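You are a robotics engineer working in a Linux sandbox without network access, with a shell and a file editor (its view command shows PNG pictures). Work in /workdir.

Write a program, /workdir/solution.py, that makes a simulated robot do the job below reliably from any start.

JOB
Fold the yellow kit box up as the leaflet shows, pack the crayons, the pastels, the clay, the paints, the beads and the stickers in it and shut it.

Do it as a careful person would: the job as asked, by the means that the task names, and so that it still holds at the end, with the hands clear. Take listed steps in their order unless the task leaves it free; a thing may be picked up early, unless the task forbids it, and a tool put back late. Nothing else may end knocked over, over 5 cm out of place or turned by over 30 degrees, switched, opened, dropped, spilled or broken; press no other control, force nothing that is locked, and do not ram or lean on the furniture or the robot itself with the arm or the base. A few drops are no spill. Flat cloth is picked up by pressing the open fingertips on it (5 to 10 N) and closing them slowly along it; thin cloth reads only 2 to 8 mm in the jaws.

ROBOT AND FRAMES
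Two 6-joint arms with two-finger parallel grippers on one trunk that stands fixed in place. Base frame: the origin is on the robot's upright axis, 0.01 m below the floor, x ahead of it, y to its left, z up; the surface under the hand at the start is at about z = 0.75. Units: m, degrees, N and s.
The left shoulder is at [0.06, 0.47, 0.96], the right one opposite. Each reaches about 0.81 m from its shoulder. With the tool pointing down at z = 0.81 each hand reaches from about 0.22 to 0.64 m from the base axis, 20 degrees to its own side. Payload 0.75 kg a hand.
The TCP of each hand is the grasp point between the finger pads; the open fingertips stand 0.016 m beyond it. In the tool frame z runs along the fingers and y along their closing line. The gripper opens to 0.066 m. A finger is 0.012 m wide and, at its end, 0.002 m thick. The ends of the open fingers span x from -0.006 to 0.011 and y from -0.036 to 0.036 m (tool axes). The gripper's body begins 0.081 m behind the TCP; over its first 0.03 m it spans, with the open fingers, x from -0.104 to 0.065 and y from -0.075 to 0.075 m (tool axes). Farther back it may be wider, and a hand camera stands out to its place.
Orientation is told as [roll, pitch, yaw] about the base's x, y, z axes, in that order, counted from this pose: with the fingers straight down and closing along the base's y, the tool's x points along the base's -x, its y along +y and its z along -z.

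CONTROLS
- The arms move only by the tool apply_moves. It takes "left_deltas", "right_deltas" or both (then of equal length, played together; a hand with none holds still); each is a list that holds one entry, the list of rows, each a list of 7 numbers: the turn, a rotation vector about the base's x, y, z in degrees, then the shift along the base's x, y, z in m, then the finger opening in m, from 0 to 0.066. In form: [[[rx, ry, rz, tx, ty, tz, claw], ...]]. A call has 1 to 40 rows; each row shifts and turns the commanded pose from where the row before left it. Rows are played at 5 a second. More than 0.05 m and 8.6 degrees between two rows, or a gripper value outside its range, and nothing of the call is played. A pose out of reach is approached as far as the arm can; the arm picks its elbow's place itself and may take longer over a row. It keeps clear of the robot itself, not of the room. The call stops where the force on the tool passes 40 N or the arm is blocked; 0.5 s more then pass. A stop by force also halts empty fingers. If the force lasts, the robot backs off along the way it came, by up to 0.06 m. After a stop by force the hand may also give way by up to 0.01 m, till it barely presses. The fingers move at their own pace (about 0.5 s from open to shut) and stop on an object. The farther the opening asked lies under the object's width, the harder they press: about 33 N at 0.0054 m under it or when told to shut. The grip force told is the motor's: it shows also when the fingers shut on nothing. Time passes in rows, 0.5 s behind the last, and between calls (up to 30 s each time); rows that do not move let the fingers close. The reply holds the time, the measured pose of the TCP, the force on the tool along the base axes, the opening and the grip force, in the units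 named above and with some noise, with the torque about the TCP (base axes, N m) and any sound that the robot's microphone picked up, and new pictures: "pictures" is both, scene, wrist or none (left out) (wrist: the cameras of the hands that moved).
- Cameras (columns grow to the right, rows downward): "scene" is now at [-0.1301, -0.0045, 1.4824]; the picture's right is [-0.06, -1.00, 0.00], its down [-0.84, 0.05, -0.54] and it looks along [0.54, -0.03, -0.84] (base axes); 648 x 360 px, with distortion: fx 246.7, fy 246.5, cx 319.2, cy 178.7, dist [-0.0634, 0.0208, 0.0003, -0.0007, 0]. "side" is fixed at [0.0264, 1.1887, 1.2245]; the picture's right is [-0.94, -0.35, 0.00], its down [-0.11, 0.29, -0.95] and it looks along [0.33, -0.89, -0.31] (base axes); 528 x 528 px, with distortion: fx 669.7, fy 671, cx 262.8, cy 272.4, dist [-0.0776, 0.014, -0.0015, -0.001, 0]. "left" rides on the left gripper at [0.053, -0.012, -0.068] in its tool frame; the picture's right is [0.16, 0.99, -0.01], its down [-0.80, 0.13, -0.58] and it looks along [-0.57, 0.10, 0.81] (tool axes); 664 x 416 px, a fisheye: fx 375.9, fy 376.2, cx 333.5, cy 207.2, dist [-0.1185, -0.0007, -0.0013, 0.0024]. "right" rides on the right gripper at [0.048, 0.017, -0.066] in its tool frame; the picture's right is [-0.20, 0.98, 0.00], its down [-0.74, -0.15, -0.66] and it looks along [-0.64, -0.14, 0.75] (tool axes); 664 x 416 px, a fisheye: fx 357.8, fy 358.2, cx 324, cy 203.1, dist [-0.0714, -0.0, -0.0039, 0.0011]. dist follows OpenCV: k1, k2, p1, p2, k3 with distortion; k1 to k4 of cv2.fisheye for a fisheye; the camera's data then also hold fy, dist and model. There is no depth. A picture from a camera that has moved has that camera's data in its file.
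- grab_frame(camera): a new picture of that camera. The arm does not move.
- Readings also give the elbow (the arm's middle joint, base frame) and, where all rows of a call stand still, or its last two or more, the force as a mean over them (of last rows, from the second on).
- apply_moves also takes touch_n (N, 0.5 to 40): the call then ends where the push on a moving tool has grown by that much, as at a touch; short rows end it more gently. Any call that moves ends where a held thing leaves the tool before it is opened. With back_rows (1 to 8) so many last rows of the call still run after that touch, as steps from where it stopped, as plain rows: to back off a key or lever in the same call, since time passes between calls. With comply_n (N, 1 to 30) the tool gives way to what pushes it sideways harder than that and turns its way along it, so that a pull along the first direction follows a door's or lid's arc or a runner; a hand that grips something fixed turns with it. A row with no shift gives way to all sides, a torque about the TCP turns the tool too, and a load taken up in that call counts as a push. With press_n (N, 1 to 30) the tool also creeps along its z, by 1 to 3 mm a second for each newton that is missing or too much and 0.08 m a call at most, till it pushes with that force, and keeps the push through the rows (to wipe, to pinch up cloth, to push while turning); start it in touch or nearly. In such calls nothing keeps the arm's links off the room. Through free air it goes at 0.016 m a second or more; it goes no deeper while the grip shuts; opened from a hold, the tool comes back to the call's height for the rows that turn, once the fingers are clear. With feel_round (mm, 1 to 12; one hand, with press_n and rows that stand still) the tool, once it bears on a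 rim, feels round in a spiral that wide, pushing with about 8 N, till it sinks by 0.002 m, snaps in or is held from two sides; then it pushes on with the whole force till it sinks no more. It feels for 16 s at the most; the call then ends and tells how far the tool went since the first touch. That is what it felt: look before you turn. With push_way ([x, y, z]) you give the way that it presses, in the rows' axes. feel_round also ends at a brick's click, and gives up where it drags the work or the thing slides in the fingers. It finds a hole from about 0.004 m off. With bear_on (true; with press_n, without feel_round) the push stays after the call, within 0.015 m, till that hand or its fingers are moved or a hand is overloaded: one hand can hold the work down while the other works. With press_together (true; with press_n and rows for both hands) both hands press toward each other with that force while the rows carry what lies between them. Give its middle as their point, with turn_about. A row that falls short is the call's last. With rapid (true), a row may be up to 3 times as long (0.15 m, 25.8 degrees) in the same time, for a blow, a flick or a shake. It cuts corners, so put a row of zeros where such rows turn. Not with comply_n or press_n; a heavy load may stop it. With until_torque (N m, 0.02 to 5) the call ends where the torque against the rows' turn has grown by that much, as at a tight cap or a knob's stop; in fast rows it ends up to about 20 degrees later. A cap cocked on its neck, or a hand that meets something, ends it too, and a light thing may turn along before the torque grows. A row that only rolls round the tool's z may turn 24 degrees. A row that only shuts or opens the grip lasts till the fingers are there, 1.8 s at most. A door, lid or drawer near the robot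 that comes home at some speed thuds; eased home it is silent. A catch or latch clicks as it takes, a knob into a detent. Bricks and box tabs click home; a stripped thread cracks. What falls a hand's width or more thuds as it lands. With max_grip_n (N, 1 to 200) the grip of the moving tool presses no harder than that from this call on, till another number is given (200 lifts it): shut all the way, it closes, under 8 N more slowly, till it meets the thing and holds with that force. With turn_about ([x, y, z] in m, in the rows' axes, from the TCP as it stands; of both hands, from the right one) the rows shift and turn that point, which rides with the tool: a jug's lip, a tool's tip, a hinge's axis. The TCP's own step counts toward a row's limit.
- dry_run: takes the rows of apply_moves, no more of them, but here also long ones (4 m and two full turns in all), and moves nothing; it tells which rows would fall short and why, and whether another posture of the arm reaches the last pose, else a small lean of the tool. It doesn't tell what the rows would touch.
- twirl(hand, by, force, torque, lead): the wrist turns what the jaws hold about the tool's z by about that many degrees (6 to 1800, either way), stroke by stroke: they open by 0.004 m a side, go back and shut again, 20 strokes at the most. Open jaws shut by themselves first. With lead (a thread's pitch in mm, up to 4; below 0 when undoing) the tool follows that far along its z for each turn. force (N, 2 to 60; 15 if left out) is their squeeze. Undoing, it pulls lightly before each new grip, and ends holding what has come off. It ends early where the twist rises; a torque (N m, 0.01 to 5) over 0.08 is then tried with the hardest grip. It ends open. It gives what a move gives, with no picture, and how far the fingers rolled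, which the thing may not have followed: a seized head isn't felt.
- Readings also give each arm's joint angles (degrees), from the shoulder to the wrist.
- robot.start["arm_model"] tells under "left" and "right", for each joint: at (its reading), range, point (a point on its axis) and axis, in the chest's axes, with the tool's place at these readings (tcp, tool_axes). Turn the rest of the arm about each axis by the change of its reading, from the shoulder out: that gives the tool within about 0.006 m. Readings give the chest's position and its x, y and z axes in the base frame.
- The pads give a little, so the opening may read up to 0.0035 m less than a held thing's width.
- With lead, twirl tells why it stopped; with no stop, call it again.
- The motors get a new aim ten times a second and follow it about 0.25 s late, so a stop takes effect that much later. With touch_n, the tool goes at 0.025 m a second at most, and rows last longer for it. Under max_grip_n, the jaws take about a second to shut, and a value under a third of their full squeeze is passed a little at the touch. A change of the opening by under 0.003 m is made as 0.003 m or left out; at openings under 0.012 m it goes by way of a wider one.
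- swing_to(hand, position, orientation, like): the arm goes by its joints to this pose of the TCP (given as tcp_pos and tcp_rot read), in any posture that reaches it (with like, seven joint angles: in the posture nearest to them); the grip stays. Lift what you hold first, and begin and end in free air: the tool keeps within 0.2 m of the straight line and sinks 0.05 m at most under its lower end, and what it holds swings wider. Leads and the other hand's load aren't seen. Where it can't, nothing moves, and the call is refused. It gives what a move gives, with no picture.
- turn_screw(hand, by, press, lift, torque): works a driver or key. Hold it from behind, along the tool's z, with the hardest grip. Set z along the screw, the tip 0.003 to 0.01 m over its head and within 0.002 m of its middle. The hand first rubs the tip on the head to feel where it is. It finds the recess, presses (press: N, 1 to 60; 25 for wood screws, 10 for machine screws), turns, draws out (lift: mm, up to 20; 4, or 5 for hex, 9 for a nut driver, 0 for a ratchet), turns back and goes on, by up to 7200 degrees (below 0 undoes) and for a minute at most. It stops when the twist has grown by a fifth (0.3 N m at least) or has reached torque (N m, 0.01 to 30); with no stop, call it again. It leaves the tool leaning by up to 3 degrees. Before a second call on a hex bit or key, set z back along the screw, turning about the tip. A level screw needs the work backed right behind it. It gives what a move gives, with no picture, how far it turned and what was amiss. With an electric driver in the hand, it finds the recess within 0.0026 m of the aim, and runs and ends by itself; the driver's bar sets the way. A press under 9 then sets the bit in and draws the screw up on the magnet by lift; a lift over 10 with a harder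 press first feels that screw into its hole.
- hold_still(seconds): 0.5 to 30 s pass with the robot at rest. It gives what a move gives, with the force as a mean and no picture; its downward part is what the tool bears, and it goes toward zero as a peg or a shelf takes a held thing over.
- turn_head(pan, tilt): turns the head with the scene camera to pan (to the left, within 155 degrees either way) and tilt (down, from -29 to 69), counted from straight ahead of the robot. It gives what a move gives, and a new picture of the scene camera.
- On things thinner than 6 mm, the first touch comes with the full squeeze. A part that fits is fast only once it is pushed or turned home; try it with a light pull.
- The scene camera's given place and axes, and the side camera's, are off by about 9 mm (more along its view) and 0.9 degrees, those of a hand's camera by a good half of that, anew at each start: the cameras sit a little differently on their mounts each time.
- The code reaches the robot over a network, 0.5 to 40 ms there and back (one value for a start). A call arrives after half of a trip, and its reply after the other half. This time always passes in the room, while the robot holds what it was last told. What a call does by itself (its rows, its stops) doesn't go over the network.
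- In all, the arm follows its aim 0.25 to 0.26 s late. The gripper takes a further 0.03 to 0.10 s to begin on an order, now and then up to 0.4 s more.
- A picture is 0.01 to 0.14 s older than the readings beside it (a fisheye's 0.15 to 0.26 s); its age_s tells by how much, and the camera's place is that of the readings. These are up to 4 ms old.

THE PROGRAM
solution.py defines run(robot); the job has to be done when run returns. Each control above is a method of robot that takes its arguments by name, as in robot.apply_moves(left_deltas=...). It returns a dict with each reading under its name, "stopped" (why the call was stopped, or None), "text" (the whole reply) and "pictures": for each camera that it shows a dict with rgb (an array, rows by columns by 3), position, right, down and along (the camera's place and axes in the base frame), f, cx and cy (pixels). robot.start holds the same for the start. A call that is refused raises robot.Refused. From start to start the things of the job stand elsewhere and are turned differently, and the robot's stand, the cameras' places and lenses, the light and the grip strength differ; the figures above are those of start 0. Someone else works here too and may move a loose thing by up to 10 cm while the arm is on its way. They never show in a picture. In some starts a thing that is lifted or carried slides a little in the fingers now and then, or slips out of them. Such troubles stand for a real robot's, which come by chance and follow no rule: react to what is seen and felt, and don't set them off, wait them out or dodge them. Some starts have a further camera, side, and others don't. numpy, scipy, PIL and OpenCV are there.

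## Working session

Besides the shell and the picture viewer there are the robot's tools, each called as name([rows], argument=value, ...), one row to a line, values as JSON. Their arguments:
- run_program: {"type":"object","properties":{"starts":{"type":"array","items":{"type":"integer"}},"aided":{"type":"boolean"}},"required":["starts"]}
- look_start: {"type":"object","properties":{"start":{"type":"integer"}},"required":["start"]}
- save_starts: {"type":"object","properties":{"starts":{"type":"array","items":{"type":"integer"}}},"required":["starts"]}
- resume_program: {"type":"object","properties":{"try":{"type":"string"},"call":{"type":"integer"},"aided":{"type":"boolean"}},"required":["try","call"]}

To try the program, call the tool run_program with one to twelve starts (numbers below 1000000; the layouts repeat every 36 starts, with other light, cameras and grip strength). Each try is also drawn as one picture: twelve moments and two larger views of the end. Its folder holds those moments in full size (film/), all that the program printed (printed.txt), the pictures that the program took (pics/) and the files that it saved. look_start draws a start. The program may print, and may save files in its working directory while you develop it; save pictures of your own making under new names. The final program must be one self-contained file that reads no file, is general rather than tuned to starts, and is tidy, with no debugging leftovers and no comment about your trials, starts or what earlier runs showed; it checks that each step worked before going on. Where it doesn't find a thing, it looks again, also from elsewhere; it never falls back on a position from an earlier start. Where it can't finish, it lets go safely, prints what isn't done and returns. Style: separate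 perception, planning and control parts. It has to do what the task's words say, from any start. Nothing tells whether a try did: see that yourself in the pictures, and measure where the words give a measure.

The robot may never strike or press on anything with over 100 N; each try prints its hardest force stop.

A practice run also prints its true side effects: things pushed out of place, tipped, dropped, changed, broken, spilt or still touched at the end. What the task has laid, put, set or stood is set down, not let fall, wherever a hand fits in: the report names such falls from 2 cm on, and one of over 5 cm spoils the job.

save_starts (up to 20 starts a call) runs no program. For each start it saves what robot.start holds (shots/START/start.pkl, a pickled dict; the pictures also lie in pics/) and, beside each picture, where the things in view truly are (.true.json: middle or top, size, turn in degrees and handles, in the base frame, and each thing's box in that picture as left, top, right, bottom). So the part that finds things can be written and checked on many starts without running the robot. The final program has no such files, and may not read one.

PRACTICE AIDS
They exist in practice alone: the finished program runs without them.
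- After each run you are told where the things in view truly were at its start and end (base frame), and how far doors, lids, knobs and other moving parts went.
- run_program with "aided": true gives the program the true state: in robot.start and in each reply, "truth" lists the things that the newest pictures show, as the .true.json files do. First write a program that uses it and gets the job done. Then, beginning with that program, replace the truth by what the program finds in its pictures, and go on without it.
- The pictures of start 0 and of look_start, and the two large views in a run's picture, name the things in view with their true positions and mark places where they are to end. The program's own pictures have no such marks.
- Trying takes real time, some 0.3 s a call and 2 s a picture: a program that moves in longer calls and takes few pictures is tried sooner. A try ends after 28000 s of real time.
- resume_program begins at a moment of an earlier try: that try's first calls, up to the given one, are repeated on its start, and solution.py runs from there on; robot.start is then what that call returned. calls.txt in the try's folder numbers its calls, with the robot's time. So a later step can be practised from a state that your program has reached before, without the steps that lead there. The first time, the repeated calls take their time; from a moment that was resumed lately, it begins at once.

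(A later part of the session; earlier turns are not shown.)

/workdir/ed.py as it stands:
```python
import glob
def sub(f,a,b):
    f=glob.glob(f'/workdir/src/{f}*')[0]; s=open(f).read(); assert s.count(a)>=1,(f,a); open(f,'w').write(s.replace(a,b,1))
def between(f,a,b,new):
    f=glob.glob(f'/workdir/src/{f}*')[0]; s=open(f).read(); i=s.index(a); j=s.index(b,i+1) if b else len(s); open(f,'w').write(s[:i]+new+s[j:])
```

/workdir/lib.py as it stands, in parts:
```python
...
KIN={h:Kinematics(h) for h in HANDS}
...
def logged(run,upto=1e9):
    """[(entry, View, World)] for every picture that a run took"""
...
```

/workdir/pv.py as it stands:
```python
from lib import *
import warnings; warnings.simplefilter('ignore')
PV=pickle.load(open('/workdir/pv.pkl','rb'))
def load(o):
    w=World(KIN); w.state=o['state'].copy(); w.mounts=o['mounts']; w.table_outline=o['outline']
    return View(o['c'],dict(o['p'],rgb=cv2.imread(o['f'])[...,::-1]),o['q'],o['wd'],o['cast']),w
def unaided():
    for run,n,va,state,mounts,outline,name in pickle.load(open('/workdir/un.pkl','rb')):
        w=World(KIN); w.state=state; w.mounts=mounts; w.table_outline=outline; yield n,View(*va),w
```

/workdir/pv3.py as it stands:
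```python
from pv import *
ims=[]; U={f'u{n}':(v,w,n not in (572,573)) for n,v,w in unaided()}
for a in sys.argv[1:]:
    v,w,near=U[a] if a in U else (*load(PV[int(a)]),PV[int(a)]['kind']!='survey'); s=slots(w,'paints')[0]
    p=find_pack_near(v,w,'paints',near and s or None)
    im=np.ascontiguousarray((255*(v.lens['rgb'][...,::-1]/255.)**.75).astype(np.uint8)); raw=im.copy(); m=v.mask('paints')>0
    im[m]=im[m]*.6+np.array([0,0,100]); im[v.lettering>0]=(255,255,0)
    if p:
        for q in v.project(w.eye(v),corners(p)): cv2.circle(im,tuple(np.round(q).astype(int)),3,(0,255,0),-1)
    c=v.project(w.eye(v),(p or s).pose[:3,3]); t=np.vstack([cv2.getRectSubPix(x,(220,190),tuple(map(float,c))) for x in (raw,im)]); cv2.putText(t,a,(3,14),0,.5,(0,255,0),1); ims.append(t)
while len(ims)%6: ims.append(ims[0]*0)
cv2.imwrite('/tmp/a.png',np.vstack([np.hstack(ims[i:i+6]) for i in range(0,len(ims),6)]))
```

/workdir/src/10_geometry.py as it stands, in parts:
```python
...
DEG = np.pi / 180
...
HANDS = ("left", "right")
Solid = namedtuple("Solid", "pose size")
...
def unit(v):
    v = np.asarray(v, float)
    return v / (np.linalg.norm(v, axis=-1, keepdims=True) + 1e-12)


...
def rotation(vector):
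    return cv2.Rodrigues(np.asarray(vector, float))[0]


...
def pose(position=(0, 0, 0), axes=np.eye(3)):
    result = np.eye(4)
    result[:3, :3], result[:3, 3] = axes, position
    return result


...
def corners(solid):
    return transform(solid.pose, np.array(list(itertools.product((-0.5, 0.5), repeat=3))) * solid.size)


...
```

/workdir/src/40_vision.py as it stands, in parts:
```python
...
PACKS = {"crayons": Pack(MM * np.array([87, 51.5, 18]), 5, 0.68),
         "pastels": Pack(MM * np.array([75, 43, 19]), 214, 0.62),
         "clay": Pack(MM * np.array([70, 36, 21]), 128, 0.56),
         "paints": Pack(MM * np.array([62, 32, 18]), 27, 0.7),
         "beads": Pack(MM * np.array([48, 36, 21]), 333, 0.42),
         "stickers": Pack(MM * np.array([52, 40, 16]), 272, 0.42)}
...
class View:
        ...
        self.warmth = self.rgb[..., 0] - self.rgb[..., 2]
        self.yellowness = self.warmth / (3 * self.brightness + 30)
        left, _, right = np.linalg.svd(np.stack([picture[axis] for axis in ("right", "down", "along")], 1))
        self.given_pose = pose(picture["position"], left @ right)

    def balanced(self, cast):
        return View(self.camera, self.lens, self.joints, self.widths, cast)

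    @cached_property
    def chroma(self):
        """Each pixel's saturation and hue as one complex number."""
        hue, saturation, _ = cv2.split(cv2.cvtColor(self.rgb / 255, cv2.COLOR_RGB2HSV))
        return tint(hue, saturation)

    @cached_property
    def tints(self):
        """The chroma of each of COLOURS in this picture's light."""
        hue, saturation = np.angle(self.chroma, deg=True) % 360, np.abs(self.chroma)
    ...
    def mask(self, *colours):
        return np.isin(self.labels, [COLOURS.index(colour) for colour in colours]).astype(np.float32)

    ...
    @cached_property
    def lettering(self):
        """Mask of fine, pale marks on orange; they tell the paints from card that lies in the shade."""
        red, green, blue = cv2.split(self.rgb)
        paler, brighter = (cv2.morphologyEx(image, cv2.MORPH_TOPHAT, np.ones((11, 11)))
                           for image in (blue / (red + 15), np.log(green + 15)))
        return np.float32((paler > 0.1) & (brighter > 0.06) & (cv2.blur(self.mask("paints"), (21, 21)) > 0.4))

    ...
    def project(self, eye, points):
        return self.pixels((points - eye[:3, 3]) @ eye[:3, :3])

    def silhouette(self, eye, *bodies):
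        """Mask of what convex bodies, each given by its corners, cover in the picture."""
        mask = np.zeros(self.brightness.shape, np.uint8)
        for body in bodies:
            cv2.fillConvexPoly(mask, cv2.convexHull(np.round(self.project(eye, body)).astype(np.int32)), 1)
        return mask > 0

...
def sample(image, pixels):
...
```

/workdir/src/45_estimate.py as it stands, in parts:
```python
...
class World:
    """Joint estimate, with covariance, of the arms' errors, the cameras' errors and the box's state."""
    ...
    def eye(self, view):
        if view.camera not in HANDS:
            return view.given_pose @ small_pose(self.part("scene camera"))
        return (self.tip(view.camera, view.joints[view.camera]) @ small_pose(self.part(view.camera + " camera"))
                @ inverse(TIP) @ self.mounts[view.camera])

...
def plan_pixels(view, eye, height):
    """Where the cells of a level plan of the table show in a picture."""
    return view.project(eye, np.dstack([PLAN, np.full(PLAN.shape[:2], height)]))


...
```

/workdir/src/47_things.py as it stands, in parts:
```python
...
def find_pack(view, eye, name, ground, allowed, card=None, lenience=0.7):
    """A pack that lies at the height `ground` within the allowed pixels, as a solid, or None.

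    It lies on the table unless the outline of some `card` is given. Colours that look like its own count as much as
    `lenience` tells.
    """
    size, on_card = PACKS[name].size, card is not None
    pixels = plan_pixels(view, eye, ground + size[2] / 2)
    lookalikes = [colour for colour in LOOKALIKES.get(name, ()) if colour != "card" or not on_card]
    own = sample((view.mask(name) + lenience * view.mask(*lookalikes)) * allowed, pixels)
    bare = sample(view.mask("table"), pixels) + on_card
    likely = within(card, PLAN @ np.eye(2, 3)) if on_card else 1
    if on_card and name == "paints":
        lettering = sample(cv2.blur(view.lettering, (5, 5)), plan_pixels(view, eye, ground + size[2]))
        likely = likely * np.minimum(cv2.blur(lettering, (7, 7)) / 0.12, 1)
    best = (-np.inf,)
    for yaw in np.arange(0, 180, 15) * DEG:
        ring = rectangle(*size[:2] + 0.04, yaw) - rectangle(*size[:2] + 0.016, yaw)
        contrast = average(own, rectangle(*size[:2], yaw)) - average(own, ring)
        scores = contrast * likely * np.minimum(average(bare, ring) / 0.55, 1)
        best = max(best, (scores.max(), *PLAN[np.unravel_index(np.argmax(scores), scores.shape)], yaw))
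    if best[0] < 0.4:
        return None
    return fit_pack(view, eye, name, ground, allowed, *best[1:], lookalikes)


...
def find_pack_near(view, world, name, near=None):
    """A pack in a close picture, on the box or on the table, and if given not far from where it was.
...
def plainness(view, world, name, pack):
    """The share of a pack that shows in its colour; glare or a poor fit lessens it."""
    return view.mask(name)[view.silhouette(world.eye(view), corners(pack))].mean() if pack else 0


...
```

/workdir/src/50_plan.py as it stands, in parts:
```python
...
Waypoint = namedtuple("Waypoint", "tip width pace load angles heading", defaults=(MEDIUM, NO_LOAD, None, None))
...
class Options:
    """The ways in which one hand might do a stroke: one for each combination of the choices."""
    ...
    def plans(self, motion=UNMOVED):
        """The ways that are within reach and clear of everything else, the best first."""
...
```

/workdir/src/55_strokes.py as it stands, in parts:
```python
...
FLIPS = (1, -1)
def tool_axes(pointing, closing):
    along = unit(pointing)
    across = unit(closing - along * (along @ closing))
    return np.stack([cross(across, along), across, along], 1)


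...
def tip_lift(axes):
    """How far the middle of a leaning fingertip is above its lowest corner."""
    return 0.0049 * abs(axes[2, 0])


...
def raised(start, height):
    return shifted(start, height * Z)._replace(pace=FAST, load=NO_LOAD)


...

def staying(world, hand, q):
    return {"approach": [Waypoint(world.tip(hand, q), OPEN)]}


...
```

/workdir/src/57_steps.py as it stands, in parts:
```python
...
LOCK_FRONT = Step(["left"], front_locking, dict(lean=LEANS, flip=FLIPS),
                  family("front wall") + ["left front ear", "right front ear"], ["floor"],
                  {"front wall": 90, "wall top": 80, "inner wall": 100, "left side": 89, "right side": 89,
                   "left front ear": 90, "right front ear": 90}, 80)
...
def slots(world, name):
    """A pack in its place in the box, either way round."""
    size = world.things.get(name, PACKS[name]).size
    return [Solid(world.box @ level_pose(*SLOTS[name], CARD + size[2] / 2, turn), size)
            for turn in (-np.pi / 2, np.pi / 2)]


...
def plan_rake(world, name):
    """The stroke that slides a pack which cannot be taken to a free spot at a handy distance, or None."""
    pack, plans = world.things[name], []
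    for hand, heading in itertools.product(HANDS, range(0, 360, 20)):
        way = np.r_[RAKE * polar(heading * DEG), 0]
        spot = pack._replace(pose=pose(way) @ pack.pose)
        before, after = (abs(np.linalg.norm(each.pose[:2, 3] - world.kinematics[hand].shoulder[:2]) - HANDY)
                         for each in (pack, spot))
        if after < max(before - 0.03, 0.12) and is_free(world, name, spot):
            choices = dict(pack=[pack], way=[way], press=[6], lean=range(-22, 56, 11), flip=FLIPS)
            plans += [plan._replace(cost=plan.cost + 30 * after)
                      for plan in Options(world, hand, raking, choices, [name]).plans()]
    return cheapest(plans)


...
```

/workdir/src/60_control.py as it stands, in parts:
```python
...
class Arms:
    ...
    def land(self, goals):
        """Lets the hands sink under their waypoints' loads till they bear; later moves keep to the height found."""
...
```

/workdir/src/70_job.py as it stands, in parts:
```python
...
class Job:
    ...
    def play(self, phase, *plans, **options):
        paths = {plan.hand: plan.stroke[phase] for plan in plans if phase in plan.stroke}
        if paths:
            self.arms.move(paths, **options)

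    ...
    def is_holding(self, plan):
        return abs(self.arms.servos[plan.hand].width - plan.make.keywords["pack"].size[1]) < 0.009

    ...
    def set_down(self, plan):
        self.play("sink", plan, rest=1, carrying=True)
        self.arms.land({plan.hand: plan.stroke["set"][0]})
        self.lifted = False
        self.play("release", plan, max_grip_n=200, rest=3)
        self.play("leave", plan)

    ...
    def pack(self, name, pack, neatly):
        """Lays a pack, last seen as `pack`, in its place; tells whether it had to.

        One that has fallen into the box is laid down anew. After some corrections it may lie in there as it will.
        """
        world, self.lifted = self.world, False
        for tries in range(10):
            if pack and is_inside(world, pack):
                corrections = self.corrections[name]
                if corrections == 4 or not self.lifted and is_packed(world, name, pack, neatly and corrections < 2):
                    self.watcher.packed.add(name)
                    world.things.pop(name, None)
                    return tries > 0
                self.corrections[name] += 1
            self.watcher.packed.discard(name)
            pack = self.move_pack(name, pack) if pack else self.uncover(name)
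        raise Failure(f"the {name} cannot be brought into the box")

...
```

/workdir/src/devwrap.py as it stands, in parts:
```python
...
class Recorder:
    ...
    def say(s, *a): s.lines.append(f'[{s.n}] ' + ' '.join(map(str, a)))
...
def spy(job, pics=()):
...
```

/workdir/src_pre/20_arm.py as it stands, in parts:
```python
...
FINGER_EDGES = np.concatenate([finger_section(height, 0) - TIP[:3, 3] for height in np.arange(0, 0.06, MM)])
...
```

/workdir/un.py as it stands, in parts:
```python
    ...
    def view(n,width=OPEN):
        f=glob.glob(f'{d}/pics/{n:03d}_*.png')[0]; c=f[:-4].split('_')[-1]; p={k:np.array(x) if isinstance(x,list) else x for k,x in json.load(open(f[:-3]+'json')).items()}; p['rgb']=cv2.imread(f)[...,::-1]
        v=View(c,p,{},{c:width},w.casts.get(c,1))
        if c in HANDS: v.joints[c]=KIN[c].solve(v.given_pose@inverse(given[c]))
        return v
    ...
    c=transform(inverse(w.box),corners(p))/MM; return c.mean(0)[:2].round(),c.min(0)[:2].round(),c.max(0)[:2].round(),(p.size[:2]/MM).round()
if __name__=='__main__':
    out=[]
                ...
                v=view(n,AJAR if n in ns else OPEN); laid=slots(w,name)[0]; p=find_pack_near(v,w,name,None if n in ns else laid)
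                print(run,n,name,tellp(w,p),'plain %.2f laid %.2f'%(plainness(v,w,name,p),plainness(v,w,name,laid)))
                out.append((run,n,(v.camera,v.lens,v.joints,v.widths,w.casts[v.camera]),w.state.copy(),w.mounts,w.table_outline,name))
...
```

```bash
cd /workdir && cat rake_behind.txt; sed -n 1,128p src/50_plan.py; sed -n 1,45p src/55_strokes.py
```

```text
def raking(world, hand, pack, heading, lean, flip):
    """Both fingertips go down behind a pack and slide it over the table."""
    turn, body = rotation(Z * heading * DEG), corners(pack) - pack.pose[:3, 3]

    def at(travel, lean):
        axes, ahead = turn @ rotation(Y * lean * DEG) @ tool_axes(-Z, flip * Y), turn[:, 0]
        height = 0.005 + tip_lift(axes) - pack.size[2] / 2
        fingers = FINGER_EDGES @ axes.T + height * Z
        behind = np.min(body @ ahead) - np.max(fingers[fingers[:, 2] < pack.size[2] / 2] @ ahead)
        return Waypoint(pose(pack.pose[:3, 3] + (behind + travel) * ahead + height * Z, axes), 0.024)

    first, last = at(-0.008, lean), at(RAKE - 0.006, lean / 2)
    return {"approach": [raised(first, CARRYING), raised(first, 0.025)], "rake": [first, at(RAKE, lean / 2)],
            "leave": [last, raised(last, CARRYING)]}


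# ======================================================================================
# Planning: reach and clearance
#
# A stroke is a dict of phases, each a list of waypoints. It begins and ends in free air.
# ======================================================================================
FAST, MEDIUM, SLOW = 0.035, 0.012, 0.005  # metres a row
Waypoint = namedtuple("Waypoint", "tip width pace load angles heading", defaults=(MEDIUM, NO_LOAD, None, None))
Plan = namedtuple("Plan", "cost hand stroke spheres make")
PARKED = {"left": DEG * np.array([-15, 5, 80, 0, 85, 0]), "right": DEG * np.array([15, 5, 80, 0, 85, 0])}
PARKING = {hand: (q, OPEN) for hand, q in PARKED.items()}
LEAST_CLEARANCE, GOOD_CLEARANCE = 1 * MM, 18 * MM
UNMOVED = np.eye(4)


def shortfall(value, good, worst):
    """0 where a value is good, rising to 1 where it is at its worst."""
    return np.maximum((good - value) / (good - worst), 0) ** 2


def cheapest(plans):
    return min(plans, key=lambda plan: plan.cost, default=None)


def posture_cost(q):
    margins = np.minimum(q - JOINT_RANGE[0], JOINT_RANGE[1] - q) / DEG
    elbow, wrist = q[..., 2] / DEG, q[..., 4] / DEG
    cost = (shortfall(margins, 25, 4).sum(-1) + 2 * shortfall(elbow, 60, 24) + shortfall(elbow, 112, 140)
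            + shortfall(wrist, 25, 5))
    return np.where((margins.min(-1) < 4) | (elbow < 24) | (wrist < 5), np.inf, cost)


def sphere_gap(first, second):
    return np.min(cdist(first[:, :3], second[:, :3]) - first[:, 3:] - second[:, 3])


def solid_gaps(spheres, frames, halves):
    """Gaps [moment, solid, sphere]; the solids are given by their inverse poses and half sizes."""
    local = spheres[:, None, :, :3] @ frames[..., :3, :3].swapaxes(-1, -2) + frames[..., None, :3, 3]
    return np.linalg.norm(np.maximum(np.abs(local) - halves[:, None], 0), axis=-1) - spheres[:, None, :, 3]


class Room:
    """Tells how far the arms are from everything else."""

    def __init__(self, world):
        self.world, self.known_frames = world, {}
        solids = world.solids({})
        self.names, self.halves = list(solids), np.array([solid.size / 2 for solid in solids.values()])

    def frames(self, angles):
        key = tuple((name, round(angle, 2)) for name, angle in angles.items())
        if key not in self.known_frames:
            self.known_frames[key] = np.linalg.inv([solid.pose for solid in self.world.solids(angles).values()])
        return self.known_frames[key]

    def spheres(self, hand, tips, joints, widths):
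        """For each moment, spheres around the fingers, the hand and the forearm: x, y, z, radius."""
        tcps, spheres = tips @ inverse(TIP), hand_spheres(widths, self.world.mounts[hand])
        spheres[..., :3] = spheres[..., :3] @ tcps[:, :3, :3].swapaxes(1, 2) + tcps[:, None, :3, 3]
        forearm = np.full((len(tips), 6, 4), 0.038)
        forearm[..., :3] = np.linspace(tcps[:, :3, 3] - WRIST_TO_TCP * tcps[:, :3, 2],
                                       self.world.kinematics[hand].elbows(joints), 7, axis=1)[:, 1:]
        return np.concatenate([spheres, forearm], 1)

    def clearances(self, spheres, touched=(), angles=({},), motion=UNMOVED):
        """For each moment, the least distance to the table and the things on it; the fingers may touch those named."""
        frames = np.array([self.frames(each or {}) for each in angles])
        frames[:, :len(PANELS)] = frames[:, :len(PANELS)] @ inverse(motion)
        gaps = solid_gaps(spheres, frames, self.halves)
        gaps[:, [name in touched for name in self.names], :FINGER_SPHERES] = np.inf
        heights = spheres[..., 2] - spheres[..., 3] - self.world.table
        return np.minimum(gaps.min((1, 2)), heights[:, FINGER_SPHERES if touched else 0:].min(1))

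    def lifted(self, hand, q, height, slant=0.3):
        """Joints at which the hand has risen and drawn back a little toward its shoulder."""
        tip = self.world.tip(hand, q)
        back = unit((self.world.kinematics[hand].shoulder - tip[:3, 3]) * [1, 1, 0])
        higher = self.world.joints_for(hand, pose(height * (Z + slant * back)) @ tip, q)
        return q if posture_cost(higher) == np.inf else higher

    def route(self, starts, goals):
        """Stations (joints and opening for both hands) of a clear way through free air."""
        ways = {}
        for hand in HANDS:
            (first, opening), (last, width) = starts[hand], goals.get(hand, starts[hand])
            ways[hand] = [[first, first, last, last], [first, last, last, last], [first, first, first, last]]
            for height in (0.04, 0.1):
                up, over = self.lifted(hand, first, height), self.lifted(hand, last, height)
                ways[hand] += [[first, up, over, last]]
            ways[hand] += [[first, up, PARKED[hand], last], [first, PARKED[hand], over, last]]
            ways[hand] = [self.trace(hand, list(zip(way, (opening, opening, width, width))))
                          for way in ways[hand][:None if hand in goals else 1]]
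        options = []
        for left, right in itertools.product(*ways.values()):
            gaps = np.array([sphere_gap(a, b) for a, b in zip(left.spheres, right.spheres)])
            closeness = max(min(gaps[0], gaps[-1], 0.03) - gaps.min(), 0)
            options.append((left.cost + right.cost + 30 * closeness, left, right))
        _, left, right = min(options, key=lambda option: option[0])
        return [dict(zip(HANDS, stations)) for stations in zip(left.stroke[1:], right.stroke[1:])]

    def trace(self, hand, stations):
        states = np.array([np.r_[q, width] for q, width in stations])
        length = np.abs(np.diff(states, axis=0)).max(1).sum()
        states = np.concatenate(np.linspace(states[:-1], states[1:], 12, axis=1))
        joints, widths = states[:, :6], states[:, 6]
        spheres = self.spheres(hand, np.array([self.world.tip(hand, q) for q in joints]), joints, widths)
        gaps = self.clearances(spheres)
        closeness = max(min(gaps[0], gaps[-1], 0.025) - gaps.min(), 0)
        return Plan(0.05 * length + 50 * closeness, hand, stations, spheres, None)


def key_waypoints(stroke):
    """The waypoints of a stroke without those that hardly differ from the one before."""
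    kept = []
    for phase in stroke.values():
        for point in phase:
            least = 0.004 if point is phase[-1] else 0.02
            if not kept or np.linalg.norm((point.tip - kept[-1].tip) * [0.06, 0.06, 0.06, 1]) > least:
                kept.append(point)
    return kept


def likeness(first, second):
    """The share of their choices that two plans have in common."""
    if (first.hand, first.make.func) != (second.hand, second.make.func):
        return 0
    return np.mean([value == second.make.keywords[key] for key, value in first.make.keywords.items()])

# ======================================================================================
# Planning: the strokes. Angles that are chosen among are in degrees.
# ======================================================================================
CREASE_TORQUE = (0, 14, 28, 70), (0.1, 1.2, 1.3, 0.75)  # degrees of bend, N m for each metre of crease
HOLD_FORCE = -17 * Z
EAR_FORCE, FLAP_FORCE = 0.7, 3.0
HOVER, LANDING, CARRYING, RAKE = 0.075, 0.003, 0.08, 0.09
AJAR = 0.004
PRY_TILT = 11
LID_UP, LID_OVER = 80, 125  # degrees of turn from which on the lid stands, and is over the box
FLIPS = (1, -1)


def tool_axes(pointing, closing):
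    along = unit(pointing)
    across = unit(closing - along * (along @ closing))
    return np.stack([cross(across, along), across, along], 1)


def leaning(world, hand, point, lean, bearing, spin=0):
    """Tool axes in the box's frame, leaning toward the hand's shoulder or `bearing` degrees off that way."""
    home = transform(inverse(world.box), world.kinematics[hand].shoulder) - point
    toward = rotation(Z * bearing * DEG) @ unit(home * [1, 1, 0])
    axes = tool_axes(-Z * np.cos(lean * DEG) - toward * np.sin(lean * DEG), cross(toward, Z))
    return axes @ rotation(Z * spin * DEG)


def tip_lift(axes):
    """How far the middle of a leaning fingertip is above its lowest corner."""
    return 0.0049 * abs(axes[2, 0])


def waypoint(world, point, axes, width, pace=MEDIUM, force=np.zeros(3), lever=0.0, angles=None, heading=None):
    """A waypoint from a pose and a force in the box's frame; the force acts `lever` along the closing line."""
    box = world.box
    tip, force = box @ pose(point, axes), box[:3, :3] @ force
    return Waypoint(tip, width, pace, np.r_[force, cross(lever * tip[:3, 1], force)], angles, heading)


def viewing(world, hand, target, distance, lean, bearing, spin):
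    """The hand's camera looks past the fingers at a point."""
    axes = leaning(world, hand, target, lean, bearing, spin)
    eye = pose(axes=axes) @ inverse(TIP) @ world.mounts[hand]
    return {"approach": [waypoint(world, target - transform(eye, distance * unit((0, -0.15, 1))), axes, OPEN, FAST)]}
```

```bash
cd /workdir && python3 - <<'E'
from ed import *
sub('55','''def staying(''','''def hooking(world, hand, pack, way, lean, flip):
    """The fingertips go down behind a pack and slide it by the vector `way`."""
    turn, ahead = rotation(Z * np.arctan2(way[1], way[0])), unit(way)
    rear = np.min((corners(pack) - pack.pose[:3, 3]) @ ahead)

    def at(share, gap=0.0):
        axes = turn @ rotation(Y * lean * (1 - share / 2) * DEG) @ tool_axes(-Z, flip * Y)
        height = 0.006 + tip_lift(axes) - pack.size[2] / 2
        fingers = FINGER_EDGES @ axes.T + height * Z
        behind = rear - gap - np.max(fingers[fingers[:, 2] < pack.size[2] / 2] @ ahead)
        return Waypoint(pose(pack.pose[:3, 3] + share * way + behind * ahead + height * Z, axes), 0.02)

    return {"approach": [raised(at(0, 0.006), 0.07), raised(at(0, 0.006), 0.025)], "rake": [at(0, 0.006), at(1)],
            "leave": [at(1, 0.006), raised(at(1, 0.006), 0.07)]}


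def staying(''')
sub('57','''            choices = dict(pack=[pack], way=[way], press=[6], lean=range(-22, 56, 11), flip=FLIPS)
            plans += [plan._replace(cost=plan.cost + 30 * after)
                      for plan in Options(world, hand, raking, choices, [name]).plans()]
''','''            choices = dict(pack=[pack], way=[way], lean=range(-22, 56, 11), flip=FLIPS)
            plans += [plan._replace(cost=plan.cost + 30 * after + doubt)
                      for make, doubt in ((hooking, 0), (partial(raking, press=6), 3))
                      for plan in Options(world, hand, make, choices, [name]).plans()]
''')
sub('70','''        self.arms.land({plan.hand: plan.stroke["set"][0]})
        self.play("rake", plan)''','''        self.arms.land({plan.hand: point for point in plan.stroke.get("set", ())})
        self.play("rake", plan)''')
sub('70','for tries in range(10)','for tries in range(14)')
E
grep -n "FINGER_EDGES" src/*.py | cut -c1-90; grep -n "def raised" -A8 src/55*.py; sed -n 20,40p lib.py
cat > rk.py <<'E'
from lib import *
import re
from multiprocessing import Pool
cases=[]
for f in sorted(glob.glob('runs/07[3-9]*/say.txt')+glob.glob('runs/087*/say.txt')):
    name=None; seen=set()
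    for l in open(f):
        m=re.match(r'\[(\d+)\] pack (\w+)',l)
        if m: name=m[2]
        m=re.match(r'\[(\d+)\] plan raking',l)
        if m and name not in seen: cases.append((f[:-8],int(m[1]),name)); seen.add(name)
def one(c):
    d,n,name=c; P=pickle.load(open(d+'/log.pkl','rb')); e=[e for e in P['log'] if e['n']==n+1][0]; w=World(KIN); w.state=e['state'].copy(); w.mounts=e['mounts']
    w.things={k:Solid(*v) for k,v in e['things'].items()}; w.table_outline=list(P['marks'].values())[-1]['outline']
    p=plan_rake(w,name)
    return d,n,name,w.things[name].pose[:2,3],p and (p.make.func.__name__,p.hand,round(float(p.cost),1),p.make.keywords['lean'],p.make.keywords['way'])
with Pool(2) as P:
    for r in P.map(one,cases): print(*r)
E
time python3 rk.py
```

```text
src/20_arm.py:99:FINGER_EDGES = np.concatenate([finger_section(height, 0) - TIP[:3, 3] for
src/55_strokes.py:177:        finger = aim + (FINGER_EDGES * [1, flip, 1]) @ axes.T @ fram
src/55_strokes.py:344:        fingers = FINGER_EDGES @ axes.T + height * Z
159:def raised(start, height):
160-    return shifted(start, height * Z)._replace(pace=FAST, load=NO_LOAD)
161-
162-
163-def ear_folding(world, hand, name, bend, lean, bearing, flip):
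164-    """One finger sweeps an ear inward to the angle `bend`.
165-
166-    It pushes low, so as not to tip the side wall, and far from the crease, so that the angle comes out right.
167-    """
def casts_of(path):
    """colour casts of the start to which a run folder or file belongs"""
    i=int(re.findall(r'_start(\d+)',path)[0])
    if i not in _CASTS:
        for d in sorted(glob.glob(f'/workdir/runs/*_start{i}'))[::-1]:
            if not os.path.exists(d+'/log.pkl'): continue
            M=pickle.load(open(d+'/log.pkl','rb'))['marks'].get('cal')
            if not M: continue
            if M.get('casts'): _CASTS[i]=M['casts']; break
            V=[v for e,v,w in logged(os.path.basename(d),M['n'])]; w=World(KIN); w.state=M['world'][0]
            V=V[[v.camera for v in V].index('scene'):]
            c={'scene':typical_colour(V[:1],PLATE_POINTS)}; scene=V[0].balanced(c['scene'])
            table=transform(w.box,(EDGE_POINTS+.05*EDGE_OUTWARDS)[BLANK_RIM]); table=table[sample(scene.mask('table'),scene.project(scene.given_pose,table))>.9]
            for h in HANDS: c[h]=typical_colour([v for v in V if v.camera==h],table)/typical_colour([scene],table)
            _CASTS[i]=c; break
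        else: _CASTS[i]={}
        pickle.dump(_CASTS,open('/workdir/casts.pkl','wb'))
    return _CASTS[i]
runs/077_start118 566 pastels [ 0.3629 -0.3186] ('hooking', 'right', 2.3, 11, array([0.0846, 0.0308, 0.    ]))
runs/077_start121 637 paints [ 0.6822 -0.3454] ('hooking', 'right', 4.7, 33, array([-0.0846, -0.0308,  0.    ]))
runs/077_start130 550 paints [0.2458 0.5447] ('hooking', 'left', 5.2, 33, array([0.0846, 0.0308, 0.    ]))
runs/077_start130 643 beads [ 0.384  -0.3114] ('hooking', 'right', 1.4, 11, array([0.09, 0.  , 0.  ]))
runs/077_start133 593 pastels [ 0.6363 -0.266 ] ('hooking', 'right', 3.7, 33, array([-0.0846, -0.0308,  0.    ]))
runs/077_start136 534 paints [0.6932 0.3363] ('hooking', 'left', 6.4, 44, array([-0.09,  0.  ,  0.  ]))
runs/077_start139 553 stickers [ 0.3681 -0.3512] ('raking', 'right', 3.8, 11, array([0.09, 0.  , 0.  ]))
runs/078_start147 427 crayons [ 0.5765 -0.419 ] ('hooking', 'right', 0.5, 22, array([-0.09,  0.  ,  0.  ]))
runs/078_start149 500 stickers [ 0.418  -0.3705] ('raking', 'right', 4.0, 22, array([ 0.045 , -0.0779,  0.    ]))
runs/079_start146 403 crayons [0.2589 0.4369] ('hooking', 'left', 5.2, 33, array([0.09, 0.  , 0.  ]))
runs/079_start148 481 pastels [ 0.6422 -0.299 ] ('hooking', 'right', 3.6, 33, array([-0.0846, -0.0308,  0.    ]))
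runs/079_start164 558 paints [ 0.6471 -0.1703] ('hooking', 'right', 6.6, 44, array([-0.0846, -0.0308,  0.    ]))
runs/079_start170 427 crayons [0.6239 0.2223] ('hooking', 'left', 4.8, 33, array([-0.09,  0.  ,  0.  ]))
runs/079_start176 492 clay [0.7131 0.4087] ('hooking', 'left', 6.7, 44, array([-0.0846, -0.0308,  0.    ]))
runs/079_start179 513 clay [0.6993 0.4309] ('hooking', 'left', 5.8, 33, array([-0.0846,  0.0308,  0.    ]))
runs/079_start179 583 beads [ 0.3191 -0.3062] ('raking', 'right', 6.8, 44, array([ 0.0689, -0.0579,  0.    ]))
runs/087_start1028 580 paints [ 0.646 -0.17 ] ('hooking', 'right', 6.0, 44, array([-0.0846, -0.0308,  0.    ]))
real	0m3.092s
user	0m4.647s
sys	0m0.162s
```

```bash
cd /workdir && python3 - <<'E'
from ed import *
between('70','    def is_holding','    def carry','''    def is_holding(self, plan):
        """Whether the jaws are as far apart as the pack is wide or, should it stand on its edge, as it is thick."""
        _, wider, thicker = plan.make.keywords["pack"].size - self.arms.servos[plan.hand].width
        return abs(wider) < 0.009 or abs(thicker) < 0.005

''')
E
cat > src/e22.py <<'E'
def experiment(a, w):
    j = spy(Job(a), ('rake', 'grip')); w.locked = list(LOCK_FRONT.outcome)
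    j.watcher.packed = set(list(PACKS)[:list(PACKS).index(NAME)])
    R.say('result', j.pack(NAME, w.things[NAME], True))
NAME = 'paints'
E
cat > e22.sh <<'E'
sed -i "s/^NAME = .*/NAME = '$3'/" src/e22.py; python3 build.py e22.py $1 $2
E
cat > ls.sh <<'E'
cut -c1-150 $(ls -d runs/* | tail -1)/say.txt | grep -v "TRUE\|seen"
E
sh e22.sh 087_start1028 580 paints
```

```text
resume 087_start1028 call 580
```

resume_program(try="087_start1028", call=580, aided=true)

```text
start 1028: the program ran to its end; ended at 1378 s after 34 calls; force stops 0; side effects: none; picture: runs/088_start1028/film.png
truly, at the start (base frame, m): yellow kit box middle [0.361, -0.043, 0.739], turned 153.0 degrees; crayons middle [0.273, 0.444, 0.746], turned 61.0 degrees; yellow kit box inside top [0.36, -0.044, 0.74], turned 153.0 degrees; pastels middle [0.626, -0.38, 0.747], turned -55.0 degrees; clay middle [0.513, 0.419, 0.749], turned 107.0 degrees; paints middle [0.651, -0.174, 0.746], turned -61.0 degrees; beads middle [0.41, -0.449, 0.748], turned -64.0 degrees; stickers middle [0.273, 0.293, 0.745], turned 165.0 degrees; yellow kit box back wall middle [0.307, -0.146, 0.739], turned to -0.0 degrees (shut 90.0, open 0.0); yellow kit box inner wall middle [0.44, 0.111, 0.739], turned to -0.0 degrees (shut 90.0, open 0.0); yellow kit box right front ear middle [0.306, 0.118, 0.739], turned to -0.0 degrees (shut 90.0, open 0.0); yellow kit box wall top middle [0.427, 0.086, 0.739], turned to -0.0 degrees (shut 90.0, open 0.0); yellow kit box front wall middle [0.414, 0.061, 0.739], turned to -0.0 degrees (shut 90.0, open 0.0); yellow kit box left back ear middle [0.415, -0.202, 0.739], turned to 0.0 degrees (shut 90.0, open 0.0); yellow kit box right back ear middle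 [0.199, -0.09, 0.739], turned to 0.0 degrees (shut 90.0, open 0.0); yellow kit box left side middle [0.469, -0.098, 0.739], turned to 0.0 degrees (shut 90.0, open 0.0)
truly, at the end (base frame, m): yellow kit box middle [0.352, 0.022, 0.739], turned -167.0 degrees; crayons middle [0.391, 0.062, 0.749], turned 104.0 degrees; yellow kit box inside top [0.352, 0.02, 0.74], turned -167.0 degrees; pastels middle [0.311, -0.028, 0.75], turned -76.0 degrees; clay middle [0.337, 0.051, 0.752], turned 104.0 degrees; paints middle [0.29, 0.046, 0.749], turned -77.0 degrees; beads middle [0.41, -0.449, 0.748], turned -64.0 degrees; stickers middle [0.273, 0.293, 0.745], turned 165.0 degrees; yellow kit box wall top middle [0.332, 0.108, 0.789], turned to 80.8 degrees (shut 90.0, open 0.0); yellow kit box right front ear middle [0.266, 0.093, 0.764], turned to 89.7 degrees (shut 90.0, open 0.0); yellow kit box right side middle [0.257, 0.0, 0.764], turned to 88.7 degrees (shut 90.0, open 0.0); yellow kit box inner wall middle [0.333, 0.105, 0.765], turned to 98.3 degrees (shut 90.0, open 0.0); yellow kit box front wall middle [0.331, 0.111, 0.764], turned to 89.5 degrees (shut 90.0, open 0.0); yellow kit box left front ear middle [0.398, 0.124, 0.764], turned to 89.6 degrees (shut 90.0, open 0.0); yellow kit box right back ear middle [0.305, -0.08, 0.764], turned to 89.7 degrees (shut 90.0, open 0.0); yellow kit box left side middle [0.446, 0.044, 0.764], turned to 88.7 degrees (shut 90.0, open 0.0)
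truly, parts that move: yellow kit box back wall turns from 90 (shut) to 0 (open) degrees: -0 at the start, -0.8 to 0.2 on the way, 0 at the end; yellow kit box inner wall turns from 90 (shut) to 0 (open) degrees: -0 at the start, -0 to 109.2 on the way, 98.3 at the end; yellow kit box right front ear turns from 90 (shut) to 0 (open) degrees: -0 at the start, -50.6 to 139 on the way, 89.7 at the end; yellow kit box wall top turns from 90 (shut) to 0 (open) degrees: -0 at the start, -0 to 97 on the way, 80.8 at the end; yellow kit box front wall turns from 90 (shut) to 0 (open) degrees: -0 at the start, -0 to 91.5 on the way, 89.5 at the end; yellow kit box left back ear turns from 90 (shut) to 0 (open) degrees: 0 at the start, -30.4 to 152.4 on the way, 86 at the end; yellow kit box right back ear turns from 90 (shut) to 0 (open) degrees: 0 at the start, -51.5 to 156.6 on the way, 89.7 at the end; yellow kit box left side turns from 90 (shut) to 0 (open) degrees: 0 at the start, 0 to 147.4 on the way, 88.7 at the end
```

```bash
cd /workdir && sh ls.sh; sh e22.sh 087_start1028 648 paints
```

```text
[582] plan hooking r 5.97 [array([-85., -31.,   0.]), 44, -1]
[584] hop! -1.4
[585] rake r at [-189.2  267.3    5.8] miss [-1.5  2.  -2.1] push [1.4 0.  2.2] F [-15  -3  -6] w 20
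[592] pack paints err [ 0.9  0.1 -1.2] turn 1 w 29 in box [-159.7  266.3   10.2]
[592] plan handling r 0.72 [-12, 1]
[594] hop! -3.4
[598] hop@ -2.0
[599] grip r at [-163.3  266.2    2.1] miss [-2.7 -0.2  2. ] push [ 1.2  0.3 -0.6] F [-22  -3  -5] w 30
[614] pack paints err [-0.8 -1.1 -1.2] turn 1 w 31 in box [ 56.1 -38.5  13.2]
[614] result True
resume 087_start1028 call 648
```

resume_program(try="087_start1028", call=648, aided=true)

```text
start 1028: the program ran to its end; ended at 1594 s after 65 calls; force stops 0; side effects: none; picture: runs/089_start1028/film.png
truly, at the start (base frame, m): yellow kit box middle [0.361, -0.043, 0.739], turned 153.0 degrees; crayons middle [0.273, 0.444, 0.746], turned 61.0 degrees; yellow kit box inside top [0.36, -0.044, 0.74], turned 153.0 degrees; pastels middle [0.626, -0.38, 0.747], turned -55.0 degrees; clay middle [0.513, 0.419, 0.749], turned 107.0 degrees; paints middle [0.651, -0.174, 0.746], turned -61.0 degrees; beads middle [0.41, -0.449, 0.748], turned -64.0 degrees; stickers middle [0.273, 0.293, 0.745], turned 165.0 degrees; yellow kit box back wall middle [0.307, -0.146, 0.739], turned to -0.0 degrees (shut 90.0, open 0.0); yellow kit box inner wall middle [0.44, 0.111, 0.739], turned to -0.0 degrees (shut 90.0, open 0.0); yellow kit box right front ear middle [0.306, 0.118, 0.739], turned to -0.0 degrees (shut 90.0, open 0.0); yellow kit box wall top middle [0.427, 0.086, 0.739], turned to -0.0 degrees (shut 90.0, open 0.0); yellow kit box front wall middle [0.414, 0.061, 0.739], turned to -0.0 degrees (shut 90.0, open 0.0); yellow kit box left back ear middle [0.415, -0.202, 0.739], turned to 0.0 degrees (shut 90.0, open 0.0); yellow kit box right back ear middle [0.199, -0.09, 0.739],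 turned to 0.0 degrees (shut 90.0, open 0.0); yellow kit box left side middle [0.469, -0.098, 0.739], turned to 0.0 degrees (shut 90.0, open 0.0)
truly, at the end (base frame, m): yellow kit box middle [0.351, 0.022, 0.739], turned -167.0 degrees; crayons middle [0.391, 0.062, 0.749], turned 104.0 degrees; yellow kit box inside top [0.352, 0.02, 0.74], turned -167.0 degrees; pastels middle [0.311, -0.028, 0.75], turned -76.0 degrees; clay middle [0.337, 0.052, 0.752], turned 104.0 degrees; paints middle [0.291, 0.044, 0.749], turned 102.0 degrees; beads middle [0.41, -0.449, 0.748], turned -64.0 degrees; stickers middle [0.273, 0.293, 0.745], turned 165.0 degrees; yellow kit box lid flap middle [0.425, -0.294, 0.757], turned to 63.1 degrees (shut 90.0, open 0.0); yellow kit box left lid wing middle [0.49, -0.184, 0.758], turned to 101.7 degrees (shut 90.0, open 0.0); yellow kit box right lid wing middle [0.318, -0.224, 0.758], turned to 101.7 degrees (shut 90.0, open 0.0); yellow kit box lid middle [0.403, -0.2, 0.739], turned to -0.0 degrees (shut 90.0, open 0.0); yellow kit box left front ear middle [0.397, 0.123, 0.764], turned to 89.6 degrees (shut 90.0, open 0.0); yellow kit box wall top middle [0.331, 0.108, 0.789], turned to 80.8 degrees (shut 90.0, open 0.0); kit box leaflet middle [0.676, 0.122, 0.87], turned -75.0 degrees; yellow kit box front wall middle [0.331, 0.111, 0.764], turned to 89.5 degrees (shut 90.0, open 0.0)
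truly, parts that move: yellow kit box back wall turns from 90 (shut) to 0 (open) degrees: -0 at the start, -0 to -0 on the way, 0 at the end; yellow kit box inner wall turns from 90 (shut) to 0 (open) degrees: -0 at the start, -0 to 98.3 on the way, 98.3 at the end; yellow kit box right front ear turns from 90 (shut) to 0 (open) degrees: -0 at the start, -0 to -0 on the way, -0 at the end; yellow kit box wall top turns from 90 (shut) to 0 (open) degrees: -0 at the start, -0 to 80.8 on the way, 80.8 at the end; yellow kit box front wall turns from 90 (shut) to 0 (open) degrees: -0 at the start, -0 to 89.5 on the way, 89.5 at the end; yellow kit box left back ear turns from 90 (shut) to 0 (open) degrees: 0 at the start, 0 to 86 on the way, 86 at the end; yellow kit box right back ear turns from 90 (shut) to 0 (open) degrees: 0 at the start, 0 to 89.7 on the way, 89.7 at the end; yellow kit box left side turns from 90 (shut) to 0 (open) degrees: 0 at the start, 0 to 88.7 on the way, 88.7 at the end
```

```bash
cd /workdir && sh ls.sh
```

```text
[650] plan hooking r 5.81 [array([-69., -58.,   0.]), 44, -1]
[652] hop! -3.9
[655] rake r at [-189.2  283.7    5.7] miss [-0.1  1.2 -2.2] push [ 0.2 -0.   1.5] F [-11  -2  -7] w 20
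[662] pack paints err [ 1.4  0.6 -1.2] turn 1 w 29 in box [-154.6  301.    10.2]
[662] plan handling r 0.37 [12, -1]
[664] hop! -1.2
[668] hop@ -1.8
[669] grip r at [-156.7  301.2    0.3] miss [-0.7  0.5  0.1] push [-0.4 -0.1 -0.6] F [-3  0  0] w 30
[692] pack paints False True
[709] pack paints False True
[713] result True
```

```bash
cd /workdir && cat > pv5.py <<'E'
from pv import *
import re
def extra():
    for run,lo,hi in (('089_start1028',680,709),('087_start1026',530,560)):
        P=pickle.load(open(glob.glob(f'runs/087_{run[4:]}/log.pkl')[0],'rb'))['marks']['cal']
        for e,v,w in logged(run):
            if lo<=e['n']<=hi and v.camera in HANDS and v.widths[v.camera]>.05:
                w.table_outline=P['outline']; yield e['n'],v.balanced(P['casts'][v.camera]),w
if __name__=='__main__':
  ims=[]
  for n,v,w in extra():
    s=slots(w,'paints')[0]; p=find_pack_near(v,w,'paints',s); sil=v.silhouette(w.eye(v),corners(s._replace(size=s.size*.8)))
    print(n,bool(p),'plain %.2f'%plainness(v,w,'paints',p),'laid %.2f'%plainness(v,w,'paints',s),'lett %.2f'%v.lettering[sil].mean(),'card %.0f %.2f'%(np.angle(v.tints['card'],deg=True),abs(v.tints['card'])),'hue',np.percentile(np.angle(v.chroma[sil],deg=True),[25,50,75]),'sat %.2f'%np.median(abs(v.chroma[sil])))
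    im=np.ascontiguousarray((255*(v.lens['rgb'][...,::-1]/255.)**.75).astype(np.uint8)); raw=im.copy(); m=v.mask('paints')>0
    im[m]=im[m]*.6+np.array([0,0,100]); im[v.lettering>0]=(255,255,0)
    if p:
        for q in v.project(w.eye(v),corners(p)): cv2.circle(im,tuple(np.round(q).astype(int)),3,(0,255,0),-1)
    c=v.project(w.eye(v),s.pose[:3,3]); t=np.vstack([cv2.getRectSubPix(x,(220,190),tuple(map(float,c))) for x in (raw,im)]); cv2.putText(t,str(n),(3,14),0,.5,(0,255,0),1); ims.append(t)
  while len(ims)%6: ims.append(ims[0]*0)
  cv2.imwrite('/tmp/a.png',np.vstack([np.hstack(ims[i:i+6]) for i in range(0,len(ims),6)]))
E
python3 pv5.py
```

```text
685 False plain 0.00 laid 0.91 lett 0.00 card 47 0.85 hue [20.1296 20.4433 20.736 ] sat 0.86
688 False plain 0.00 laid 0.92 lett 0.00 card 49 0.85 hue [23.8695 24.7395 25.2979] sat 0.73
692 False plain 0.00 laid 0.88 lett 0.00 card 49 0.86 hue [23.8149 24.616  25.2636] sat 0.76
702 False plain 0.00 laid 0.91 lett 0.00 card 47 0.85 hue [19.9544 20.3738 20.7132] sat 0.87
705 False plain 0.00 laid 0.86 lett 0.00 card 49 0.85 hue [23.756  24.6858 25.25  ] sat 0.74
709 False plain 0.00 laid 0.82 lett 0.00 card 49 0.86 hue [23.8328 24.7798 25.836 ] sat 0.76
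538 False plain 0.00 laid 0.20 lett 0.03 card 39 0.55 hue [31.4684 32.6533 33.9374] sat 0.81
541 False plain 0.00 laid 0.46 lett 0.14 card 38 0.65 hue [28.6106 29.7766 31.6981] sat 0.39
544 False plain 0.00 laid 0.13 lett 0.02 card 38 0.65 hue [30.3993 31.1122 31.998 ] sat 0.93
554 False plain 0.00 laid 0.20 lett 0.07 card 39 0.55 hue [31.4188 32.3887 33.5777] sat 0.81
557 False plain 0.00 laid 0.41 lett 0.10 card 38 0.65 hue [27.8604 29.3416 30.6924] sat 0.37
560 False plain 0.00 laid 0.13 lett 0.02 card 37 0.65 hue [30.3045 30.8193 31.6844] sat 0.90
```

View /tmp/a.png

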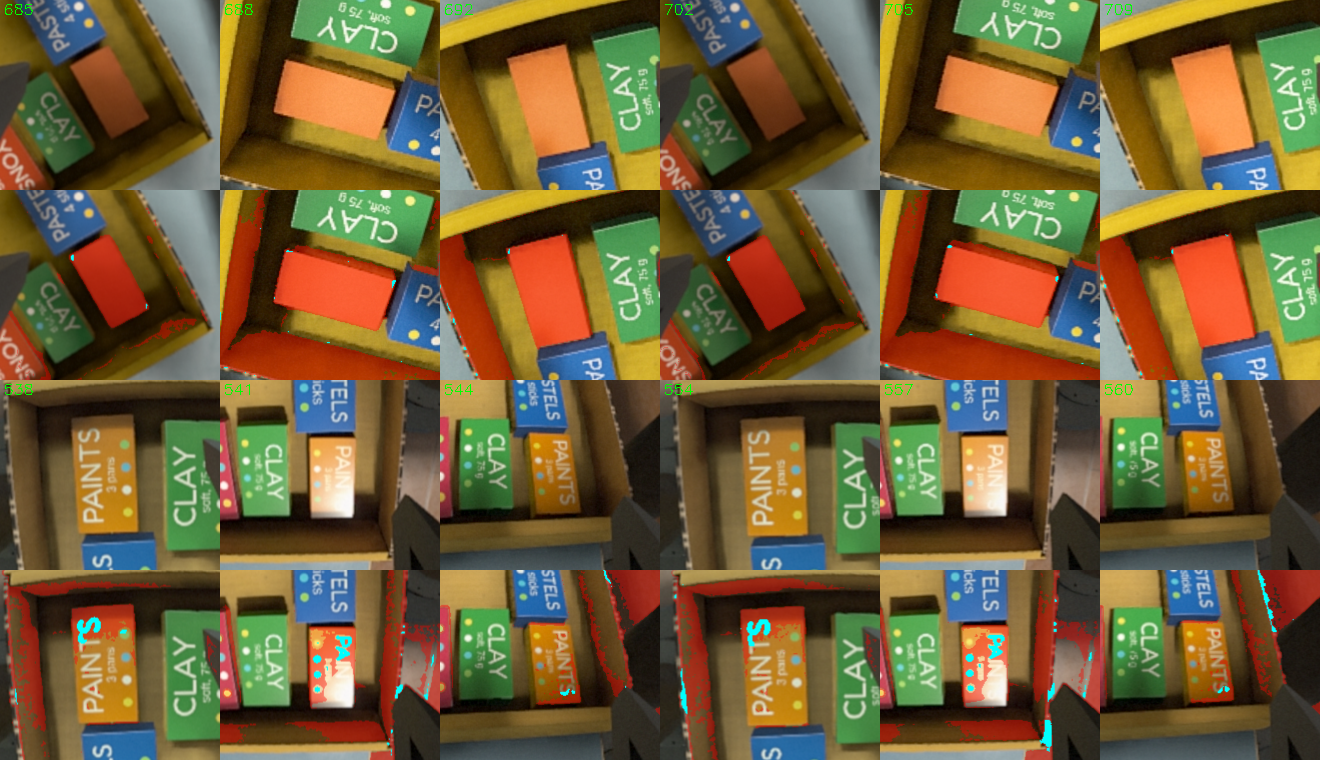

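```bash
cd /workdir && python3 - <<'E'
from ed import *
between('40','    def lettering','    @cached_property\n    def backdrop','''    def unlike_shade(self):
        """How surely orange is not card in the shade, 0 to 1: by fine, pale lettering on it or by its brightness."""
        (red, green, blue), orange = cv2.split(self.rgb), self.mask("paints")
        paler, brighter = (cv2.morphologyEx(image, cv2.MORPH_TOPHAT, np.ones((11, 11)))
                           for image in (blue / (red + 15), np.log(green + 15)))
        lettering = (paler > 0.1) & (brighter > 0.06) & (cv2.blur(orange, (21, 21)) > 0.4)
        lit = red > 0.9 * np.median(np.r_[red[self.mask("card") > 0], 255])
        return cv2.blur(np.float32(8 * lettering + orange * lit), (5, 5))

''')
sub('40','How surely orange is not card in the shade, 0 to 1: by fine, pale lettering on it or by its brightness.','Signs that orange is not card in the shade: it is bright or has fine, pale lettering. A mean of 1 is sure.')
sub('47','''        lettering = sample(cv2.blur(view.lettering, (5, 5)), plan_pixels(view, eye, ground + size[2]))
        likely = likely * np.minimum(cv2.blur(lettering, (7, 7)) / 0.12, 1)
''','''        signs = sample(view.unlike_shade, plan_pixels(view, eye, ground + size[2]))
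        likely = likely * np.minimum(cv2.blur(signs, (7, 7)), 1)
''')
E
sed -i 's/v.lettering>0/v.unlike_shade>.5/' pv3.py pv5.py; python3 pv5.py | cut -c1-40; python3 pv2.py | cut -c1-260
```

```text
survey not in 188 found 0 phantom 0 8-30 0 median nan []
survey in box 190 found 39 phantom 12 8-30 14 median 14.2 [(8, 39, 0.54), (14, 43, 0.53), (16, 31, 0.57), (106, 50, 0.68), (163, 35, 0.75), (166, 48, 0.65), (217, 47, 0.67), (480, 44, 0.64), (540, 32, 0.67), (561, 44, 0.55), (848, 34, 0.71), (944, 30, 0.61)]
paints not in 0 found 0 phantom 0 8-30 0 median nan []
paints in box 116 found 109 phantom 0 8-30 0 median 3.0 [(13, -1, 0.0), (431, -1, 0.0), (439, -1, 0.0), (658, -1, 0.0), (669, -1, 0.0), (801, -1, 0.0), (813, -1, 0.0)]
other not in 163 found 0 phantom 0 8-30 0 median nan []
other in box 112 found 74 phantom 2 8-30 12 median 5.5 [(208, 42, 0.64), (796, 35, 0.74)]
715 [ 51. -32.] [ 33. -64.] [69.  1.] 0.91
894 [ 60. -28.] [ 43. -62.] [78.  6.] 0.92
554 [ 54. -41.] [ 38. -72.] [ 70. -11.] 0.92Traceback (most recent call last):
  File "/workdir/pv5.py", line 13, in <module>
    print(n,bool(p),'plain %.2f'%plainness(v,w,'paints',p),'laid %.2f'%plainness(v,w,'paints',s),'lett %.2f'%v.lettering[sil].mean(),'card %.0f %.2f'%(np.angle(v.tints['card'],deg=True),abs(v.tints['card'])),'hue',np.percentile(np.angle(v.chroma[sil],deg=True),[25,50,75]),'sat %.2f'%np.median(abs(v.chroma[sil])))
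                                                                                                             ^^^^^^^^^^^
AttributeError: 'View' object has no attribute 'lettering'
```

```bash
cd /workdir && sed -i 's/v.lettering\[/v.unlike_shade[/' pv5.py; python3 pv5.py | cut -c1-44; sh e22.sh 079_start176 492 clay
```

```text
685 True plain 0.99 laid 0.91 lett 0.84 card
688 True plain 0.99 laid 0.92 lett 0.96 card
692 True plain 0.96 laid 0.88 lett 0.98 card
702 True plain 1.00 laid 0.91 lett 0.73 card
705 True plain 0.98 laid 0.86 lett 0.99 card
709 True plain 0.96 laid 0.82 lett 0.98 card
538 False plain 0.00 laid 0.20 lett 0.42 car
541 False plain 0.00 laid 0.46 lett 1.49 car
544 False plain 0.00 laid 0.13 lett 0.17 car
554 False plain 0.00 laid 0.20 lett 0.68 car
557 False plain 0.00 laid 0.41 lett 1.26 car
560 False plain 0.00 laid 0.13 lett 0.20 car
resume 079_start176 call 492
```

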